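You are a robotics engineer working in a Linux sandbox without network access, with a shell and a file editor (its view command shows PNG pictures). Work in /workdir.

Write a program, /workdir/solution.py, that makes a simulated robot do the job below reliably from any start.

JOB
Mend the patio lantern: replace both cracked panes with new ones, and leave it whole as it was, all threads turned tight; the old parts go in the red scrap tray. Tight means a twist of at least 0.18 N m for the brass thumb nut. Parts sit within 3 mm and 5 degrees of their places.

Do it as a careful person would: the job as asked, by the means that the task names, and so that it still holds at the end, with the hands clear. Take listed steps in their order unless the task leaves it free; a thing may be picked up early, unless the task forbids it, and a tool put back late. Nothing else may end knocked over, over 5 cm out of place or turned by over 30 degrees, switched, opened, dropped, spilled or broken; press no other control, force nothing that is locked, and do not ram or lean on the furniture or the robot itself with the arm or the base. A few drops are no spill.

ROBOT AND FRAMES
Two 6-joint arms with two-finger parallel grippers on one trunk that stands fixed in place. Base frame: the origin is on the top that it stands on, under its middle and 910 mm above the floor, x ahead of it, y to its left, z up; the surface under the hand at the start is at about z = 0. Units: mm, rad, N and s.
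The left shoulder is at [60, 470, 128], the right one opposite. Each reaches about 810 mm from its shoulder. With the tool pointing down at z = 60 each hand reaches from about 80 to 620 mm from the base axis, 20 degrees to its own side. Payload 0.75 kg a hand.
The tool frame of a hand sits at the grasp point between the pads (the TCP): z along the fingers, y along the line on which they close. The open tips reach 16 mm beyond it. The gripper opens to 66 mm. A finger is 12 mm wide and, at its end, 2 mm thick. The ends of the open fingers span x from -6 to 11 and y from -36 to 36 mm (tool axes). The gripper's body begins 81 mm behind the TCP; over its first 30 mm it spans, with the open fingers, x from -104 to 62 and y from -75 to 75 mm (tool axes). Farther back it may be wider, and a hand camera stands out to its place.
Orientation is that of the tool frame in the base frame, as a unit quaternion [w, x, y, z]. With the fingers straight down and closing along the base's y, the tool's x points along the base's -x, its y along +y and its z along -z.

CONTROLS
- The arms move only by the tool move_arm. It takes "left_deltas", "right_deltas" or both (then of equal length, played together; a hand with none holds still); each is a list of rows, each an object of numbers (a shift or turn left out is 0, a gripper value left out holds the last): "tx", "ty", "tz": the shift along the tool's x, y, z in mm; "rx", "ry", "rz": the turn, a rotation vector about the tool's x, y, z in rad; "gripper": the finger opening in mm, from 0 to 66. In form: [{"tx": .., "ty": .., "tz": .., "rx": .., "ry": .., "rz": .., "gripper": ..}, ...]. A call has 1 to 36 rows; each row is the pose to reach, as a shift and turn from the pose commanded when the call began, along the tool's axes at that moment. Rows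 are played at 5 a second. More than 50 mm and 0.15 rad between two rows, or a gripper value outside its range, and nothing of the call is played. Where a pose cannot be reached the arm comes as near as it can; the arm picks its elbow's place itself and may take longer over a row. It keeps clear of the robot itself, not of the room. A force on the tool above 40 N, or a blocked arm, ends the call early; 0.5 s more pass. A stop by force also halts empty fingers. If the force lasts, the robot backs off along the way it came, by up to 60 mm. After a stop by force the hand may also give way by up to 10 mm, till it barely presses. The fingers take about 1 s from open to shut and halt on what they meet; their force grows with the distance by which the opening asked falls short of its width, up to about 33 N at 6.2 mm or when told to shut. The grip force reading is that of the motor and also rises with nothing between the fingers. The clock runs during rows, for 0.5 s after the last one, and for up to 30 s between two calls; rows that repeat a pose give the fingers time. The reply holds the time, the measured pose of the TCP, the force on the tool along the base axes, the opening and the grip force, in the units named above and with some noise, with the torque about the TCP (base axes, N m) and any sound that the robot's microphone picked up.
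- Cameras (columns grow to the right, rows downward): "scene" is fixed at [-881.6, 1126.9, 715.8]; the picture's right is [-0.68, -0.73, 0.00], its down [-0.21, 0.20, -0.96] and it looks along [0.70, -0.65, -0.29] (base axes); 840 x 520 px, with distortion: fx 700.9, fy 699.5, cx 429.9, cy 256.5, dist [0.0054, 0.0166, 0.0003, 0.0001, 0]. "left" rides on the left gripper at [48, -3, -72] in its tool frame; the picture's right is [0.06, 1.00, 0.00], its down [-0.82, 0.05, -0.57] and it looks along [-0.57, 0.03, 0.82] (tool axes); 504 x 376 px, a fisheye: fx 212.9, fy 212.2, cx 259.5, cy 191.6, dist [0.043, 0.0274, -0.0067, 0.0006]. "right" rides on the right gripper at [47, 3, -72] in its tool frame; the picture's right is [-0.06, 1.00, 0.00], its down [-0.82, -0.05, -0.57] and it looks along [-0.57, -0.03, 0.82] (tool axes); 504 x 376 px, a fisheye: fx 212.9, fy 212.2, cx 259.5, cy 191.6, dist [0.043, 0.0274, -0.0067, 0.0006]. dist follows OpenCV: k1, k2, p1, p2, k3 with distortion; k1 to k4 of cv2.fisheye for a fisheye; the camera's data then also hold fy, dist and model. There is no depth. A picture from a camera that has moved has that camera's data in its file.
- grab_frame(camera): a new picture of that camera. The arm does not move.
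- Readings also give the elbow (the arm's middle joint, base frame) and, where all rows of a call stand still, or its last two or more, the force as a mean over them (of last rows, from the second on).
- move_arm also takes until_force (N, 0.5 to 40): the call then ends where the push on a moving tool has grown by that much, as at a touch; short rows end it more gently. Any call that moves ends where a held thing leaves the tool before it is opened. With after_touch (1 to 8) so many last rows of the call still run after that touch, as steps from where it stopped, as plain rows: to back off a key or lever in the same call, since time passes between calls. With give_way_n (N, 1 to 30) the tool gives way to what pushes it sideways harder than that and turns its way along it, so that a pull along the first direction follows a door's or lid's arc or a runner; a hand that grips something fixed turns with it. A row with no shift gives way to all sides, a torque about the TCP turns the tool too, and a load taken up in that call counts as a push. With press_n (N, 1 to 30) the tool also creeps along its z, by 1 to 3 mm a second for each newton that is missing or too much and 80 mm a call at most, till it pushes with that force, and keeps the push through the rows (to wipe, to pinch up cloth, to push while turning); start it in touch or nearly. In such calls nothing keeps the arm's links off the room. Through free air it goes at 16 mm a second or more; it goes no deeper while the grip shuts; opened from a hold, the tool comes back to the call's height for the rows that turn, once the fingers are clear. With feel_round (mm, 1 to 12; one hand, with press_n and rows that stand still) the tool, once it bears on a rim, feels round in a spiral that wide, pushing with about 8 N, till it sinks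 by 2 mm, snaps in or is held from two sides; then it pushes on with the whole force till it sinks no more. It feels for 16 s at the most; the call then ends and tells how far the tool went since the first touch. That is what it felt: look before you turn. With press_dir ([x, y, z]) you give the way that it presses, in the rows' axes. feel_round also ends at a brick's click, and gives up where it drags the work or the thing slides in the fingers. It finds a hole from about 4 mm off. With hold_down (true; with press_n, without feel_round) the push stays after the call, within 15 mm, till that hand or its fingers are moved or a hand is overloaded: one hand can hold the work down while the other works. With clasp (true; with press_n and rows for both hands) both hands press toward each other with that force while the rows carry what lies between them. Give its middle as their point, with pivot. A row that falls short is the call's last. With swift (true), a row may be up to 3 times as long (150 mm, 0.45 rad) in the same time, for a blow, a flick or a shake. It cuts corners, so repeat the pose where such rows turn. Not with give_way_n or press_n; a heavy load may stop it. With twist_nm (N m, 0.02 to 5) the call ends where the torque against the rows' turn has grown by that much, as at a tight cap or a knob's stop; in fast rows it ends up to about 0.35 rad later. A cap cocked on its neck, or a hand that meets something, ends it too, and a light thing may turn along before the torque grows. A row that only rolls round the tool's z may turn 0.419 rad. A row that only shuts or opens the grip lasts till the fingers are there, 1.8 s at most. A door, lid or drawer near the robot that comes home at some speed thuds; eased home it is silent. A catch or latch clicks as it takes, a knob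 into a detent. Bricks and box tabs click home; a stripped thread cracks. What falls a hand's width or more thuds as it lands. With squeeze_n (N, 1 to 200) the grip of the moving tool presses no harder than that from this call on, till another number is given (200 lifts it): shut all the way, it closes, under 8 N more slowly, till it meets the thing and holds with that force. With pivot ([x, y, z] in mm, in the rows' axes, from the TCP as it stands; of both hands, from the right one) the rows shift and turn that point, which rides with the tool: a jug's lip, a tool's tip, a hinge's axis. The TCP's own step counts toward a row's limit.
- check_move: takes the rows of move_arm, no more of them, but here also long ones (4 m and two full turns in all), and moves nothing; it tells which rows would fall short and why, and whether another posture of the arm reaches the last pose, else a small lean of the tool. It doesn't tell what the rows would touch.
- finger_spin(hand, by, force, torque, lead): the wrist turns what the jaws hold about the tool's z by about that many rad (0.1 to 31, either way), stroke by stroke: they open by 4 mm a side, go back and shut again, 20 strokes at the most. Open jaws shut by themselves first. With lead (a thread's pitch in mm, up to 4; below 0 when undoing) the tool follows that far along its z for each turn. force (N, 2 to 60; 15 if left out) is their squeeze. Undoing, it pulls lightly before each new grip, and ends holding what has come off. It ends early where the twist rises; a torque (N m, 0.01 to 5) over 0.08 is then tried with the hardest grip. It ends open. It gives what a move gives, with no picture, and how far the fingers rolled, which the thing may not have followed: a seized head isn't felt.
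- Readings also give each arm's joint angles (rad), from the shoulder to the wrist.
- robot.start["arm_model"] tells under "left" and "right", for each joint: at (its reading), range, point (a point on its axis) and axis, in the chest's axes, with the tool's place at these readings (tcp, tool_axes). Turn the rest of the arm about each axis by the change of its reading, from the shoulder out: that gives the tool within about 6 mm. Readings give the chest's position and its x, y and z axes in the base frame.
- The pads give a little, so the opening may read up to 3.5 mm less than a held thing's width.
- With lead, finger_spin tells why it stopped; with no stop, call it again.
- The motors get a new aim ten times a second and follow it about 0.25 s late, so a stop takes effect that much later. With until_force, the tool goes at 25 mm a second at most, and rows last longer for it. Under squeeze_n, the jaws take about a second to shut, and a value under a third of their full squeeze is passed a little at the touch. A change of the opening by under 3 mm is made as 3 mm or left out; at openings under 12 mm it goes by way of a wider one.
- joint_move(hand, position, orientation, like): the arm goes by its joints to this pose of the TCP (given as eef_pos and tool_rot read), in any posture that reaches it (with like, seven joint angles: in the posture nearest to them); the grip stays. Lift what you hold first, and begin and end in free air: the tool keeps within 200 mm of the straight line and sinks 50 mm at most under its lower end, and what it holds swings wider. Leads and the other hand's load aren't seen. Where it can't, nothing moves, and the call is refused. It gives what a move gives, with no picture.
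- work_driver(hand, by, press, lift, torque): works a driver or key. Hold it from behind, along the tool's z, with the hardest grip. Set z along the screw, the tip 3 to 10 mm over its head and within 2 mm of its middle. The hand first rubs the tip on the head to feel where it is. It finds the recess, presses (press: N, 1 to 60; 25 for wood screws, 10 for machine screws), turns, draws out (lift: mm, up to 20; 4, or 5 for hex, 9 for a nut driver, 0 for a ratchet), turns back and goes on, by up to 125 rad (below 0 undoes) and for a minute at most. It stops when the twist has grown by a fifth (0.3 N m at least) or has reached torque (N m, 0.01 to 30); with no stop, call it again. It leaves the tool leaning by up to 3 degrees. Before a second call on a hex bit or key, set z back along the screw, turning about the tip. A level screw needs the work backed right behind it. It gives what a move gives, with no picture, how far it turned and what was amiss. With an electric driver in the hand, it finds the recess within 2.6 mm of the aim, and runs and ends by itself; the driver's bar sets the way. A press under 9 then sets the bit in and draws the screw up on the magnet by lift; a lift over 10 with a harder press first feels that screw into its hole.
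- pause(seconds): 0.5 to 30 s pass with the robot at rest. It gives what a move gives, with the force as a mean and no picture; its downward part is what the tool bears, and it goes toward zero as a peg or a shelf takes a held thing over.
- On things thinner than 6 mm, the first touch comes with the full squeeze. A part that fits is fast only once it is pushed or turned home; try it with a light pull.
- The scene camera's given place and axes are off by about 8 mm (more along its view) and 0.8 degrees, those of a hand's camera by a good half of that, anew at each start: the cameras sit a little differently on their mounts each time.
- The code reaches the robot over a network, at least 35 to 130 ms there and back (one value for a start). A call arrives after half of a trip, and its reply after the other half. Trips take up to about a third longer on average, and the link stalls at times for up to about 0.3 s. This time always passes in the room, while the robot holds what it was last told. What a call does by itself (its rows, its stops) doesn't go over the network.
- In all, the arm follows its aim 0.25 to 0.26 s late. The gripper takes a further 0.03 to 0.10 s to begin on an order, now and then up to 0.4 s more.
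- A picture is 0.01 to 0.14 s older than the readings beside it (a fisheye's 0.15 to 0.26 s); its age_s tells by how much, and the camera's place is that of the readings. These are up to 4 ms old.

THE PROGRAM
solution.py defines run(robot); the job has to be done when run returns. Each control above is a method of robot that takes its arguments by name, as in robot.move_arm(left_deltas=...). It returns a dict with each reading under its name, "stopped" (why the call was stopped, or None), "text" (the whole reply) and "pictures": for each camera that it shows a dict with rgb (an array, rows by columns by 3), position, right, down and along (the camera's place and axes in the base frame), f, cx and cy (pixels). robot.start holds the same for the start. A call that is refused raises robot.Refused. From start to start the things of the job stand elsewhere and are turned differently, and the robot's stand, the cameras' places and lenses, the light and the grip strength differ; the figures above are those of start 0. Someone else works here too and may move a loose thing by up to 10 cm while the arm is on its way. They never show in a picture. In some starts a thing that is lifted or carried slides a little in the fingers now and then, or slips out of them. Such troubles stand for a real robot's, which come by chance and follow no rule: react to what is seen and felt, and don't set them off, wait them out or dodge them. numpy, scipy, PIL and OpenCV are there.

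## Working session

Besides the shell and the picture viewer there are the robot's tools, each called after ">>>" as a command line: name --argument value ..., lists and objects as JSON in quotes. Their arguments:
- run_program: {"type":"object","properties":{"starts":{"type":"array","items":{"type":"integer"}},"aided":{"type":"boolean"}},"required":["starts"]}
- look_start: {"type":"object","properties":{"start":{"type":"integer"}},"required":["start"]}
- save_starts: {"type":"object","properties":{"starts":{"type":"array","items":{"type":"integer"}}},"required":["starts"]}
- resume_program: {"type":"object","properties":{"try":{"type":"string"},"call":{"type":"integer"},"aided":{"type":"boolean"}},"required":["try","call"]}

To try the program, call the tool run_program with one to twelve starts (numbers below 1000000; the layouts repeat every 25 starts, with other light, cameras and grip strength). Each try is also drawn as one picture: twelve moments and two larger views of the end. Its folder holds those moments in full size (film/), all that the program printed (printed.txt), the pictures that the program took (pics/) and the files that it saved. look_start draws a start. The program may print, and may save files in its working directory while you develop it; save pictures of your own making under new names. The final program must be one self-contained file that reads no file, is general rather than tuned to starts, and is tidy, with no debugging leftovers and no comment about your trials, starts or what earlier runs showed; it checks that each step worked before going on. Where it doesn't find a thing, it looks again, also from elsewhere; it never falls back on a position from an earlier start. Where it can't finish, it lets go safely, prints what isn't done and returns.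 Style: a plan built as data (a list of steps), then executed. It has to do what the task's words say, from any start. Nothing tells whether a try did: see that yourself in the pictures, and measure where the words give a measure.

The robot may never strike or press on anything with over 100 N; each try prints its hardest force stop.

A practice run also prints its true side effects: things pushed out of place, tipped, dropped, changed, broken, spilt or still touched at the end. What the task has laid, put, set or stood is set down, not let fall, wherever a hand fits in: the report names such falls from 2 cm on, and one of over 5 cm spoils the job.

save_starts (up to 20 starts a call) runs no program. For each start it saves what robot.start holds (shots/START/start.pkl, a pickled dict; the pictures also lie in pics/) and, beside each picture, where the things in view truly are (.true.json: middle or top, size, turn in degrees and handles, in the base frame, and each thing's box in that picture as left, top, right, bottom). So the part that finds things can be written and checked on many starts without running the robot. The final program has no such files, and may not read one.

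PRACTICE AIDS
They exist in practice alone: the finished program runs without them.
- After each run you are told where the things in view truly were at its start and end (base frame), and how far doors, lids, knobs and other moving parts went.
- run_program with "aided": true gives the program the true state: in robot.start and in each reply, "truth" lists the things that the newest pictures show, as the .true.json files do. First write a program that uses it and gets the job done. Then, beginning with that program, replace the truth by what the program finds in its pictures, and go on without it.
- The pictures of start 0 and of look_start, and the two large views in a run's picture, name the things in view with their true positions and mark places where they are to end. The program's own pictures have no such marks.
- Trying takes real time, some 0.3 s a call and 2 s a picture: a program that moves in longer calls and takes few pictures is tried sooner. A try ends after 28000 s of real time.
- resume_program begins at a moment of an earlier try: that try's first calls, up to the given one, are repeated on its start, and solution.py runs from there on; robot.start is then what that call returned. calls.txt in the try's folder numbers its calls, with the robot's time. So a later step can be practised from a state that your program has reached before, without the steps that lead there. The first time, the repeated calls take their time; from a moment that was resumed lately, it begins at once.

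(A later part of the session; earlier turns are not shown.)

```bash
cd /workdir && cat src/g_handling.py src/h_walking.py
```

```text
# ------------------------------------------------------------------ handling

SPAN = 593.0
TOUCH = 5.0
LEAN = 40.5 * DEG
PADS = Z * 5.5


def shortfall(arm, places, height, spare=0.0):
    """How far places (x + iy) lie outside the room in which an arm holds its tool upright at some height."""
    x, y, z = shoulder(arm.side)
    offset = places - complex(x, y)
    reach = np.sqrt(SPAN ** 2 - (height + HAND - z) ** 2)
    beyond = SIDE[arm.side] * (np.angle(offset) - arm.offsets[0]) - JOINT_HIGH[0] + 0.012
    return np.hypot(np.maximum(np.abs(offset) - reach + spare, 0), np.maximum(beyond * np.abs(offset) + spare, 0))


def lean_of(T):
    return tilt_of(T @ DOWN)


def with_roll(arm, T, roll):
    """The same tool pose but for the reading of the last joint."""
    q = backward(arm.side, T)
    return T if q is None else T @ about(Z, roll + arm.offsets[5] - q[5])


def facing(arm, T, point):
    """The same tool pose, rolled so that the hand's camera stands out toward a point."""
    x, y, _ = carry(inv(T), point)
    q = backward(arm.side, T @ about(Z, np.arctan2(y, x)))
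    return T if q is None else with_roll(arm, T, np.clip(q[5], -2.4, 2.4))


def hover(world, arm, name, target, rise, opening=None, focus=(0, 0, 0)):
    """Stay over a thing until a look finds it where it was aimed at; target gives the tool pose from the thing's."""
    for attempt in range(5):
        T = target(world.poses[name])
        if T is None:
            raise Trouble(f"the {arm.side} hand can't get at the {name}")
        grasp, over = inv(world.poses[name]) @ T, arm.above(T, rise)
        world.travel(arm, over, opening)
        if locate(world, arm, name, focus) < 9 and (attempt or apart(arm.tool, over) < 20):
            if apart(arm.tool, over) > 20:
                world.travel(arm, over, opening)
            return world.poses[name] @ grasp
    raise Trouble(f"the {name} doesn't stay in one place")


def approach(world, arm, name, target, rise, opening, focus=(0, 0, 0)):
    """Bring the open fingers round a thing; returns the tool pose."""
    T = hover(world, arm, name, target, rise, opening, focus)
    over = arm.above(T, 0.7 * rise)
    arm.follow(arm.straight(arm.tool, over, 5) + arm.straight(over, T, 6))
    miss = arm.tool[:3, 3] - T[:3, 3]
    if np.linalg.norm([*miss[:2], max(miss[2], 0)]) > 6 or arm.settle(T, tries=6) > 2.5:
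        raise Trouble(f"the fingers don't get round the {name}")
    return T


def shut_on(arm, name, squeeze=200):
    least, most = PARTS[name].widths
    if not least < arm.grip(0, squeeze) < most:
        raise Trouble(f"the fingers have missed the {name}")


def seize(arm, name, T):
    """Take hold of a part that stands at T."""
    shut_on(arm, name)
    arm.load = as_load(name, inv(arm.tool) @ T)


def lift(arm, rise, slow=12):
    """Go up, gently at first."""
    T = arm.tool
    over = arm.above(T, slow)
    arm.follow(arm.straight(T, over, 3) + arm.straight(over, arm.above(T, rise), 9))


def let_go(arm, rise=45, opening=None):
    """Take the push off a load that has been set down, open the fingers and go up."""
    load, arm.load = arm.load, None
    arm.follow([arm.joints], lead=0, relax=False)
    arm.grip(opening or PARTS[load.name].opening)
    lift(arm, rise, min(rise, 30))


def measure_load(world, view):
    """Renew where a part sits in the hand, in which it may have slid; False if it can't be made out."""
    arm, load, fits = view.arm, view.load, []
    focus = inv(load.pose)[:3, 3] * (1, 1, 0.5)
    for x, z in product((0, 6, -6, 12, -12), (0, 6)):
        fits.append(fit(view, inv(arm.mount) @ shift(x, 0, z) @ load.pose, world.solids(load.name),
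                        (3, 3, 3, 0.04, 0.04, 0.04), focus, reaches=(16, 10, 6, 3, 2)))
        if fits[-1].quality > 0.85:
            break
    found = max(fits, key=lambda found: found.quality)
    if good(found, 14):
        arm.load = as_load(load.name, arm.mount @ found.pose)
    return good(found, 14)


def descend(arm, goal, point=(0, 0, 0), stride=1.6, steer=False, touch=TOUCH):
    """Go down by strides until a point of the tool is at its height in the goal; False if the load bears before.

    With steer, the point is kept right over its goal until it is about to touch."""
    height, last = carry(goal, point)[2], arm.aim
    goal = shift(z=min(carry(last, point)[2] - height, 0)) @ goal
    stops, first, trim = arm.straight(last, goal, stride), arm.need(last), np.zeros(6)
    for count, q in enumerate(stops + [arm.need(shift(z=-1.4 * k) @ goal) for k in range(1, 5)], 1):
        at = carry(arm.tool, point)
        if steer and at[2] > height + 5:
            trim += 0.7 * arm.steering(point, [*(carry(goal, point) - at)[:2], yaw_of(goal @ inv(arm.tool))])
        arm.follow(np.linspace(first, q + trim, 3 + int(stride / 6))[1:], relax=False, start=first)
        first = q + trim
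        if arm.bearing > touch:
            return False
        if (steer or count >= len(stops)) and carry(arm.tool, point)[2] < height + 0.8:
            return True
    return False


def touch_down(arm, T, early=14.0, late=10.0):
    """Lower a load onto what lies under it, which it meets at about T."""
    if not descend(arm, shift(z=early) @ T, stride=12):
        raise Trouble(f"the {arm.load.name} meets something too early")
    if descend(arm, shift(z=-late) @ T) or arm.bearing < TOUCH:
        raise Trouble(f"nothing bears the {arm.load.name}")


def spiral(radius):
    angles = np.sqrt(np.linspace(0, 1, int(2.2 * radius ** 2) + 6)) * 2 * np.pi * radius / 1.5
    radii = radius * angles / angles[-1]
    moves = np.c_[radii * np.cos(angles), radii * np.sin(angles), 0 * angles]
    return np.vstack([moves, np.linspace(moves[-1], (0, 0, 0), 4)[1:]])


def sweep(direction, width):
    return np.outer(np.interp(np.linspace(0, 4, int(6 * width) + 1), range(5), (0, width, 0, -width, 0)), direction)


def sink(arm, goal, point, searches, steer=False):
    """Lower a load by one stage and feel about where it is held up; returns the sideways shift that let it pass."""
    if descend(arm, goal, point, steer=steer):
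        return np.eye(4)
    for moves in searches:
        arm.jiggle(point, moves)
        at, wanted = carry(arm.tool, point), carry(goal, point)
        slip = shift(*(at - wanted)[:2]) @ around(wanted, Z, yaw_of(arm.tool @ inv(goal)))
        if arm.bearing < TOUCH and descend(arm, slip @ goal, point):
            return slip
    return None


def bare_places(world, arm, name, obstacles):
    """Places on the table for a part, best first: near the lantern, and with room to take it up again."""
    radius, seat = np.hypot(*KINDS[name].hull[0][:2]), world.poses["lantern"] @ SEATS.get(name, np.eye(4))
    places = np.array([complex(x, y) for x, y in product(range(120, 541, 10), range(-780, 781, 10))])
    points = np.c_[places.real, places.imag, np.zeros(len(places))]
    gaps = np.array([box_gap(points, T, (*hull[:2], -500, 500)) for T, hull in obstacles])
    room, headroom = gaps.min(axis=0), gaps[[T[2, 3] + hull[3] > 80 for T, hull in obstacles]].min(axis=0)
    from_shoulder = np.abs(places - complex(*shoulder(arm.side)[:2]))
    cost = (0.5 * np.abs(places - complex(*seat[:2, 3])) + 2 * shortfall(world.worker, places, 50, 50)
            + 2 * np.maximum(radius + 35 - room, 0) + 4 * np.maximum(160 - headroom, 0))
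    usable = (shortfall(arm, places, 150, 0.6 * radius) == 0) & (from_shoulder > 200 + 0.6 * radius)
    usable &= (room > 0.7 * radius + 15) & (np.abs(places.imag) + radius < WORK_AREA[1, 1])
    return points[usable][np.argsort(cost[usable])]


def setting_down(load):
    """The tool poses that stand a load over the origin and that take it up again.

    A nut that is held askew is laid as near upright as the hand can lean, to be taken anew from the other side."""
    if KINDS[load.name] is not NUT:
        return [inv(load.pose)] + [PANE_GRASP] * (load.name == "pane")
    tools = (nut_lie(tilt * DEG) @ about(Z, spin * DEG) @ inv(load.pose)
             for tilt, spin in product((0, 10, 45, 55, 90, 100, 180), range(0, 360, 45)))
    T = next((T for T in tools if lean_of(T) < LEAN + 2 * DEG and abs(T[2, 1]) < 0.3), inv(load.pose))
    return [T, T @ around(PADS, Y, -2 * np.arcsin(T[2, 0]))]


def free_place(world, arm):
    """A tool pose that sets the load on the table; a nut leaves the best places to roof and frame."""
    name, obstacles, tools = arm.load.name, world.obstacles()[1:], setting_down(arm.load)
    for large in ("roof", "frame"):
        if KINDS[name] is NUT and large in world.mounted:
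            spots = bare_places(world, arm, large, obstacles)
            obstacles += [(pose(spot), (85, 85, 0, 20)) for spot in spots[:1]]
    for spot in bare_places(world, arm, name, obstacles)[::3]:
        options = [[flat(*spot, yaw * DEG) @ T for T in tools] for yaw in range(0, 360, 30)]
        index = world.handiest(arm, options, PARTS[name].opening, obstacles, room=15, inertia=0.6)
        if index is not None:
            return options[index][0]
    raise Trouble("there is no free place on the table")

# ---------------------------------------------------------- walking the lantern
# The lantern is too heavy to lift. Held by its chimney and tipped onto a corner, it can be swung about that corner.

PIVOTS, FINE_PIVOTS = (np.array([(*68 * corner, angle * DEG) for corner, angle in product(CORNERS, angles) if angle])
                       for angles in (range(-36, 37, 12), range(-36, 37, 6)))
RIM = np.outer(70 + 1j * np.arange(-70, 70, 14), [1, 1j, -1, -1j]).ravel()
CHIMNEY, TIP = 192.0, 3 * DEG
CHIMNEY_GRASPS = [flat(0, 0, CHIMNEY, yaw * DEG) @ DOWN @ about(Y, lean * DEG)
                  for yaw, lean in product(range(0, 360, 15), (0, 10, -10, 18, -18, 24, -24, 30, -30))]


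def planar(T):
    return complex(*T[:2, 3]), np.exp(1j * yaw_of(T))


def outside(points, half_x, half_y):
    return np.hypot(np.maximum(np.abs(points.real) - half_x, 0), np.maximum(np.abs(points.imag) - half_y, 0))


def clearance(world, place, heading):
    """The room that the lantern's foot has at these places and headings."""
    rim = place[..., None] + heading[..., None] * RIM
    room = np.full(place.shape, np.inf)
    for T, (half_x, half_y, bottom, _) in world.obstacles(("lantern", *SEATS))[1:]:
        at, turn = planar(T)
        if bottom == 0 and box_gap(world.poses["lantern"][:3, 3], T, (half_x, half_y, 0, 1)) < 450:
            room = np.minimum(room, outside((rim - at) / turn, half_x, half_y).min(axis=-1))
    return room


def search_walk(world, miss, menus, spare):
    """The fewest pivots (x, y, angle), one from each menu, that bring the miss to zero; None if there are none."""
    place, heading = (np.array([value]) for value in planar(world.poses["lantern"]))
    if miss(place, heading, 0.0)[0] == 0:
        return []
    least_room = min(5 + spare, clearance(world, place, heading)[0] - 2)
    routes, cost = np.zeros((1, 0, 3)), np.zeros(1)
    for menu in menus:
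        corners, turns = menu[:, :2] @ [[1], [1j]], np.exp(1j * np.outer(menu[:, 2], [0, 1 / 3, 2 / 3, 1]))
        places = place[:, None, None] + heading[:, None, None] * corners * (1 - turns)
        headings = heading[:, None, None] * turns
        room = clearance(world, places[..., 1:], headings[..., 1:]).min(axis=-1)
        lean = np.min([shortfall(arm, places, CHIMNEY).max(axis=-1) for arm in world.arms], axis=0)
        costs = cost[:, None] + lean / 60 + 0.5 * np.abs(menu[:, 2]) + np.maximum(30 - room, 0) / 20
        parent, choice = np.nonzero((room > least_room) & (lean < 89 - spare))
        place, heading, cost = places[parent, choice, -1], headings[parent, choice, -1], costs[parent, choice]
        routes, misses = np.concatenate([routes[parent], menu[choice, None]], axis=1), miss(place, heading, spare)
        if np.any(misses == 0):
            return list(routes[np.argmin(np.where(misses == 0, cost + miss(place, heading, 16.0) / 5, np.inf))])
        if len(cost) > 500:
            order = np.argsort(misses + 10 * cost)
            cells = np.round(np.c_[place.real / 10, place.imag / 10, np.angle(heading) / 0.2][order])
            keep = order[np.sort(np.unique(cells, axis=0, return_index=True)[1])[:500]]
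            place, heading, cost, routes = place[keep], heading[keep], cost[keep], routes[keep]
    return None


def plan_walk(world, miss, rest=()):
    """A route close to the rest of an earlier one, else a new one."""
    close = [np.array([(x, y, np.clip(angle + change * DEG, -0.72, 0.72)) for change in range(-6, 7, 3)])
             for x, y, angle in rest]
    routes = (search_walk(world, miss, *way) for way in ((close, 3), ([PIVOTS] * 8, 9), ([FINE_PIVOTS] * 8, 4)))
    return next((route for route in routes if route is not None), None)


def pivot(world, corner, angle):
    """Tip the lantern onto a corner, swing it about that corner and let it down again."""
    def stance(L, tip, turn):
        return L @ around(corner, Z, turn) @ around(corner, unit(np.cross(Z, corner)), TIP * tip)

    def grasp_for(arm, L):
        stances = [L, stance(L, 1, 0), stance(L, 1, angle / 2), stance(L, 1, angle), stance(L, 0, angle)]
        index = world.handiest(arm, [[S @ G for S in stances] for G in CHIMNEY_GRASPS], 60,
                               world.obstacles(("lantern", "roof")), [4 * lean_of(G) for G in CHIMNEY_GRASPS])
        return None if index is None else L @ CHIMNEY_GRASPS[index]

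    ends = np.array([planar(stance(world.poses["lantern"], 0, turn))[0] for turn in (0, angle)])
    arm = min(world.arms,
              key=lambda arm: shortfall(arm, ends, CHIMNEY).max() + 0.02 * apart(arm.tool, world.poses["lantern"]))
    world.rest(world.other(arm))
    approach(world, arm, "lantern", lambda L: grasp_for(arm, L), 60, 60, Z * CHIMNEY)
    L = world.poses["lantern"]
    world.home = L if world.home is None else world.home
    shut_on(arm, "roof")
    grasp, extra = inv(L) @ arm.tool, np.zeros(3)
    count = int(abs(angle) / (8 * DEG)) + 1
    stages = [(np.linspace(0.1, 1, 8), np.zeros(8)), (np.ones(1), np.zeros(1))]
    stages += [(np.ones(5), angle * (i + np.linspace(0.2, 1, 5)) / count) for i in range(count)]
    stages += [(np.linspace(0.9, 0, 8), np.full(8, angle))]
    for tips, turns in stages:
        stances = [stance(L, tip, turn) for tip, turn in zip(tips, turns)]
        push = [tip * (11 * S[:3, :3] @ unit(corner) + 3 * Z + extra) for tip, S in zip(tips, stances)]
        arm.follow([arm.need(S @ grasp) for S in stances], push=push, relax=tips[-1] == 0)
        error = (stances[-1] @ grasp - arm.tool)[:3, 3] * (1, 1, 0)
        extra = extra + 0.4 * error
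        if np.linalg.norm(error) > 22:
            arm.follow([arm.joints], lead=0)
            break
    world.poses["lantern"] = levelled(arm.tool @ inv(grasp), Z * CHIMNEY)
    arm.grip(60)
    lift(arm, 62, 30)
    locate(world, arm, "lantern", Z * CHIMNEY)


def walk(world, miss):
    """Pivot the lantern until miss(place, heading, spare) is zero, adjusting the route after each look."""
    route = []
    for _ in range(16):
        route = plan_walk(world, miss, route[1:])
        if route is None:
            raise Trouble("there is no way to walk the lantern")
        if not route:
            return
        pivot(world, route[0] * (1, 1, 0), route[0][2])
    raise Trouble("the lantern doesn't get to its place")


def out_of_place(world, arm, balls):
    """A measure of how far the lantern is from where an arm can work on it and it is clear of these balls."""
    spots = [(0j, 230)] + [(planar(SEATS[nut])[0], 212) for nut in SEATS if KINDS[nut] is NUT]
    spots += [(planar(WINDOWS[k])[0], 256) for k in world.cracked]
    balls = balls[balls[:, 2] - balls[:, 3] < STUD_TIP + 10]

    def miss(place, heading, spare):
        room = outside((balls[:, :2] @ (1, 1j) - place[:, None]) / heading[:, None], 57, 57) - balls[:, 3]
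        return np.max([shortfall(arm, place + heading * spot, height, spare) for spot, height in spots]
                      + [9 + spare - room.min(axis=1)], axis=0)
    return miss


def choose_worker(world):
    """The arm for which the lantern has to be walked least, if possible one that reaches the new panes itself."""
    for pairs in ([(arm, arm) for arm in world.arms], [(arm, world.other(arm)) for arm in world.arms]):
        choices = []
        for (worker, fetcher), skip in product(pairs, (tuple(SEATS), ("lantern", *SEATS))):
            picks = [block_grasp(world, fetcher, world.poses["block"], k, skip) for k in world.stocked]
            if all(T is not None for T in picks):
                miss = out_of_place(world, worker, np.vstack([arm_balls(fetcher, fetcher.need(T), 24) for T in picks]))
                route = plan_walk(world, miss)
                if route is not None:
                    choices.append((len(route) + max(map(lean_of, picks)) / (10 * DEG), worker, miss))
        if choices:
            return min(choices, key=lambda choice: choice[0])[1:]
    raise Trouble("the lantern and the new panes are out of reach")


def walk_within_reach(world):
    """Bring the lantern to where one arm reaches all of it from above."""
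    for arm in world.arms:
        world.rest(arm)
    world.worker, miss = choose_worker(world)
    walk(world, miss)
    world.rest(world.other(world.worker))


def walk_home(world):
    if world.home is not None:
        at, turn = planar(world.home)
        walk(world, lambda place, heading, spare: np.maximum(np.abs(place - at) - 22 + spare, 0)
             + 100 * np.maximum(np.abs(np.angle(heading / turn)) - (13 - spare / 2) * DEG, 0))
```

```bash
cd /workdir && cat src/i_parts.py src/k_plan.py src/l_run.py
```

```text
# ------------------------------------------------------- roof, frame and nuts

STROKE, STROKE_RISE, NUT_START = 5.48, 0.87, 6.0
TIGHT = 0.30
AIMS = [(0, 0)] + [(1.8 * np.cos(angle), 1.8 * np.sin(angle)) for angle in np.array([0, 2, 4, 1, 3, 5]) * np.pi / 3]


def seat_of(world, name):
    return world.poses["lantern"] @ world.seat(name)


def serves_at_seat(world, arm, name, grasp):
    """Whether a part held like this can be put on the lantern."""
    poses = [shift(z=rise) @ seat_of(world, name) @ grasp for rise in (0, 30)]
    return lean_of(grasp) < 8 * DEG and (KINDS[name] is NUT or world.handiest(arm, [poses], 40, FIXTURES) is not None)


def part_grasp(world, arm, name, T):
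    """The tool pose to take a part at T with, or None; if possible one that also serves at the part's seat.

    A nut that has toppled may also be taken by its faces."""
    floor = as_load(name, T).balls[:, 2].min()
    tips = [(x, y * PARTS[name].opening / 2, 14.45) for x, y in product((-3, 9), (-1, 1))]
    lies = [T, levelled(T, Z * WHEEL)] if KINDS[name] is NUT and abs(T[2, 2]) < 0.9 else [T]
    tools = [lie @ G @ around(PADS, Y, lean * DEG)
             for lie, lean, G in product(lies, range(-180, 180, 10), PARTS[name].grasps)]
    tools = [shift(z=max(floor + 1 - carry(P, tips)[:, 2].min(), 0)) @ P
             for P in tools if lean_of(P) < LEAN and abs(P[2, 1]) < 0.45]
    boxes = world.obstacles((name, "tray", "lantern") if floor > 100 else (name, "tray"))
    boxes = [(B, hull) for B, hull in boxes + world.tray_rims() + world.studs() if B[2, 3] + hull[3] > floor + 5]
    costs = [5 * lean_of(G) + 8 * abs(G[2, 1]) + 2 * (not serves_at_seat(world, arm, name, G))
             + 0.01 * apart(seat_of(world, name) @ G, pose(shoulder(arm.side))) for G in (inv(T) @ P for P in tools)]
    index = world.handiest(arm, [[P, shift(z=28) @ P] for P in tools], PARTS[name].opening, boxes, costs, 1.5)
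    return None if index is None else tools[index]


def park(world):
    """Set the parts that the hands hold down on the table, and note where they are."""
    for arm in (arm for arm in world.arms if arm.load and arm.load.name in SEATS):
        name, T = arm.load.name, free_place(world, arm)
        place = T @ arm.load.pose
        world.travel(arm, arm.above(T, PARTS[name].rise))
        measure_load(world, arm.look())
        touch_down(arm, place @ inv(arm.load.pose))
        world.poses[name] = shift(*(arm.tool @ arm.load.pose - place)[:2, 3], 1.0) @ place
        let_go(arm, 62)
        locate(world, arm, name)
    world.rest(world.other(world.worker))


def take_up(world, name):
    """Take a loose part from where it lies, with the working hand if that gets at it."""
    arm, part = world.worker, PARTS[name]
    world.rest(world.other(arm))
    if part_grasp(world, arm, name, world.poses[name]) is None:
        world.rest(arm)
        arm = world.other(arm)
    approach(world, arm, name, lambda T: part_grasp(world, arm, name, T), 62, part.opening,
             Z * (-20 if KINDS[name] is NUT else 0))
    seize(arm, name, world.poses[name])
    del world.poses[name]
    world.fallen.discard(name)
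    lift(arm, part.rise, part.rise / 2)


def fetch(world, name):
    """Get a parked part into the working hand as its seat needs it, setting it down anew until it is held so."""
    arm = world.worker
    for _ in range(6):
        park(world)
        take_up(world, name)
        if arm.load and serves_at_seat(world, arm, name, inv(arm.load.pose)):
            return
    raise Trouble(f"the {name} can't be taken as it has to be held")


def note_fall(world, name, T):
    """A part has slipped from the fingers at T: it is to be looked for below, on the lantern or on the table."""
    over_lantern = np.abs(carry(inv(world.poses["lantern"]), T[:3, 3])[:2]).max() < 80
    world.poses[name] = flat(*T[:2, 3], SEATS[name][2, 3] + 8 if over_lantern else 0, yaw_of(T))
    world.fallen.add(name)


def gather_fallen(world):
    """Find each part that has fallen, and park it properly."""
    for name in list(world.fallen):
        locate(world, world.worker, name, here=False)
        take_up(world, name)
        park(world)


def lift_off(world, name):
    """Take the roof or the frame off the studs and park it."""
    arm = world.worker
    if name in world.mounted:
        approach(world, arm, "lantern", lambda L: part_grasp(world, arm, name, L @ SEATS[name]), 55,
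                 PARTS[name].opening, SEATS[name][:3, 3])
        seize(arm, name, seat_of(world, name))
        del world.mounted[name]
        lift(arm, 50, STUD_TIP + 3 - SEATS[name][2, 3])
    park(world)


def thread_on(world, arm, name, offset):
    """Lower the part in the hand over the studs, feeling for them where it is held up; False if it doesn't go on."""
    height, point = STUD_TIP - SEATS[name][2, 3], arm.load.pose[:3, 3]
    seat = seat_of(world, name)
    if KINDS[name] is NUT:
        seat = flat(*seat[:3, 3], yaw_of(arm.tool @ arm.load.pose))
    T = shift(*offset) @ seat @ inv(arm.load.pose)
    arm.line(shift(z=height + 11) @ T, 4)
    end = NUT_START if KINDS[name] is NUT else 0.0
    for stage, rise in enumerate((height - 3.5, end + 3) if height - end > 10 else (height - 3.5,)):
        slip = sink(arm, shift(z=rise) @ T, point, [spiral(2.5)] * (stage + 1), steer=stage == 0)
        if slip is None:
            return False
        T = slip @ T
    return not descend(arm, shift(z=end - 4) @ T, point)


def put_back(world, name):
    """Put a parked part on the studs again. Roof and frame hide the lantern, so it is looked at before."""
    arm, is_nut = world.worker, KINDS[name] is NUT
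    focus = SEATS[name][:3, 3] * (1, 1, 0) + Z * 160
    rise = STUD_TIP + 14 - SEATS[name][2, 3]

    def target(L):
        T = L @ SEATS[name] @ inv(arm.load.pose)
        return facing(arm, T, L[:3, 3]) if is_nut else T

    if name in world.mounted:
        return
    if not is_nut:
        park(world)
        hover(world, arm, "lantern", lambda L: part_grasp(world, arm, name, L @ SEATS[name]), rise, 66, focus)
    fetch(world, name)
    for offset in AIMS:
        if is_nut:
            hover(world, arm, "lantern", target, rise, None, focus)
        else:
            world.travel(arm, arm.above(target(world.poses["lantern"]), rise))
        if not measure_load(world, arm.view if is_nut else arm.look()):
            raise Trouble(f"the {name} is not to be made out in the hand")
        if thread_on(world, arm, name, offset):
            world.mounted[name] = NUT_START if is_nut else 0.0
            let_go(arm, 40)
            return
        lift(arm, 20)
    raise Trouble(f"the {name} doesn't go on the studs")


def reach_for_nut(world, arm, name, roll):
    """Bring the open fingers round a nut on its stud; returns the tool pose for the nut when it is run down."""
    grasp = world.seat(name) @ NUT_PART.grasps[0]
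    T = approach(world, arm, "lantern", lambda L: with_roll(arm, L @ grasp, roll), 34, 36, grasp[:3, 3])
    return shift(z=-world.mounted[name]) @ T


def felt_place(T, touches):
    """Shift a tool pose onto a nut. Each touch, a pose of the shut fingers, tells where it is along their line."""
    lines = np.array([touch[:2, 1] for touch in touches])
    gaps = [touch[:2, 1] @ (touch - T)[:2, 3] for touch in touches]
    return shift(*np.linalg.solve(lines.T @ lines + 0.1 * np.eye(2), lines.T @ gaps)) @ T


def comes_free(arm):
    """Pull lightly at what the fingers hold."""
    here, height = arm.joints, arm.tool[2, 3]
    up = arm.need(shift(z=5) @ arm.tool)
    arm.follow([up, up], relax=False)
    if arm.tool[2, 3] - height > 1.5 and arm.bearing > -TOUCH:
        return True
    arm.follow([here], lead=0)
    return False


def unscrew(world, name):
    """Turn a nut off its stud and park it."""
    arm = world.worker
    if name in world.mounted:
        T = reach_for_nut(world, arm, name, STROKE / 2)
        for stroke in range(14):
            shut_on(arm, name, 15 if stroke else 200)
            gripped = arm.tool
            arm.roll(-STROKE)
            T = felt_place(T, [gripped, arm.tool])
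            world.mounted[name] = min(world.mounted[name] + STROKE_RISE, NUT_START)
            if world.mounted[name] == NUT_START and comes_free(arm):
                break
            arm.grip(34)
            arm.roll(STROKE)
            arm.settle(shift(z=world.mounted[name]) @ T, 1.0)
        else:
            raise Trouble(f"the {name} doesn't come off")
        seize(arm, name, arm.tool @ inv(NUT_PART.grasps[0]))
        del world.mounted[name]
        lift(arm, 18)
    park(world)


def resisting_twist(arm):
    return -arm.reading("torque") @ arm.tool[:3, 2]


def snug_up(arm):
    """Turn on in small steps; True once the twist shows the nut to be tight."""
    twists = []
    while arm.joints[5] < JOINT_HIGH[5] - 0.1:
        arm.roll(0.04 if twists and twists[-1] > 0.2 else 0.08)
        twists.append(resisting_twist(arm))
        if len(twists) >= 2 and np.mean(twists[-2:]) > TIGHT:
            return True
        if len(twists) >= 8 and np.mean(twists[-4:]) > 0.24 and np.mean(twists[-4:]) < np.mean(twists[-8:-4]) + 0.02:
            return True
        if len(twists) >= 6 and max(twists[-3:]) < 0.1:
            return False
    return False


def tighten(world, name):
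    """Run a nut down its stud and turn it tight."""
    arm = world.worker
    T = reach_for_nut(world, arm, name, -STROKE / 2)
    seated = False
    for _ in range(18):
        shut_on(arm, name)
        gripped = arm.tool
        if seated and snug_up(arm):
            if world.mounted[name] > 2.5:
                raise Trouble(f"the {name} jams before it is down")
            world.mounted[name] = 0.0
            arm.grip(36)
            lift(arm, 34)
            return
        seated = not seated and (not arm.roll(STROKE, twist_nm=0.12) or resisting_twist(arm) > 0.14)
        T = felt_place(T, [gripped, arm.tool])
        world.mounted[name] = max(world.mounted[name] - STROKE_RISE * (arm.joints[5] / STROKE + 0.5), 0.0)
        arm.grip(34)
        if not arm.anchored:
            arm.anchor()
        arm.roll(-STROKE / 2 - arm.joints[5])
        arm.settle(shift(z=world.mounted[name]) @ T, 0.8)
    raise Trouble(f"the {name} doesn't get tight")

# ---------------------------------------------------------------------- plan

def clear_hands(world):
    for arm in world.arms:
        world.rest(arm)


Step = namedtuple("Step", "words action arguments")
PLAN = [Step("survey the table", survey, ()),
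        Step("find the cracked panes", find_cracks, ()),
        Step("walk the lantern within reach", walk_within_reach, ()),
        Step("take off the first nut", unscrew, ("first nut",)),
        Step("take off the second nut", unscrew, ("second nut",)),
        Step("take off the roof", lift_off, ("roof",)),
        Step("take off the frame", lift_off, ("frame",)),
        Step("scrap the first cracked pane", scrap_pane, (1,)),
        Step("scrap the second cracked pane", scrap_pane, (2,)),
        Step("fit the first new pane", fit_pane, (1,)),
        Step("fit the second new pane", fit_pane, (2,)),
        Step("put back the frame", put_back, ("frame",)),
        Step("put back the roof", put_back, ("roof",)),
        Step("put back the first nut", put_back, ("first nut",)),
        Step("tighten the first nut", tighten, ("first nut",)),
        Step("put back the second nut", put_back, ("second nut",)),
        Step("tighten the second nut", tighten, ("second nut",)),
        Step("walk the lantern home", walk_home, ()),
        Step("clear the hands", clear_hands, ())]


def back_off(world):
    """After a trouble, get both hands into free air."""
    for arm in world.arms:
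        if not arm.anchored:
            arm.anchor()
        if world.gaps(arm, [arm.joints])[0] < 15 and not arm.load:
            arm.grip(min(arm.opening + 14, 66))
        for _ in range(3):
            if world.gaps(arm, [arm.joints])[0] < 15:
                lift(arm, 45, 30)


def look_round(world):
    """Look at all things anew, since one that is in the way may have been moved."""
    for name in list(world.poses):
        arm = min(world.arms, key=lambda arm: apart(world.poses[name], pose(shoulder(arm.side))))
        world.rest(world.other(arm))
        locate(world, arm, name, here=False)
    clear_hands(world)


def perform(world, step):
    """Try a step until it has worked; False if it won't."""
    for attempt in range(6):
        try:
            if attempt:
                back_off(world)
                gather_fallen(world)
            if attempt == 3:
                look_round(world)
            step.action(world, *step.arguments)
            return True
        except (Trouble, world.robot.Refused) as trouble:
            print(f"{step.words}: {trouble}")
            if isinstance(trouble, Slip) and trouble.name == "pane":
                note_pane_fall(world, trouble.pose)
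            elif isinstance(trouble, Slip):
                note_fall(world, trouble.name, trouble.pose)
    return False


def put_away(world):
    """Set down whatever the hands still hold: a pane in the tray, a part on the table."""
    for arm in world.arms:
        if arm.load and arm.load.name == "pane":
            if tray_laying(world, arm, 2) is None:
                hand_over(world, arm)
                arm = world.other(arm)
            lay_in_tray(world, arm, 2)
    if any(arm.load for arm in world.arms):
        park(world)


def run(robot):
    world = World(robot)
    for number, step in enumerate(PLAN):
        if not perform(world, step):
            for action in (back_off, put_away, clear_hands):
                perform(world, Step("let go safely", action, ()))
            print("Not done: " + "; ".join(later.words for later in PLAN[number:]) + ".")
            return
    print("The lantern is mended.")
```

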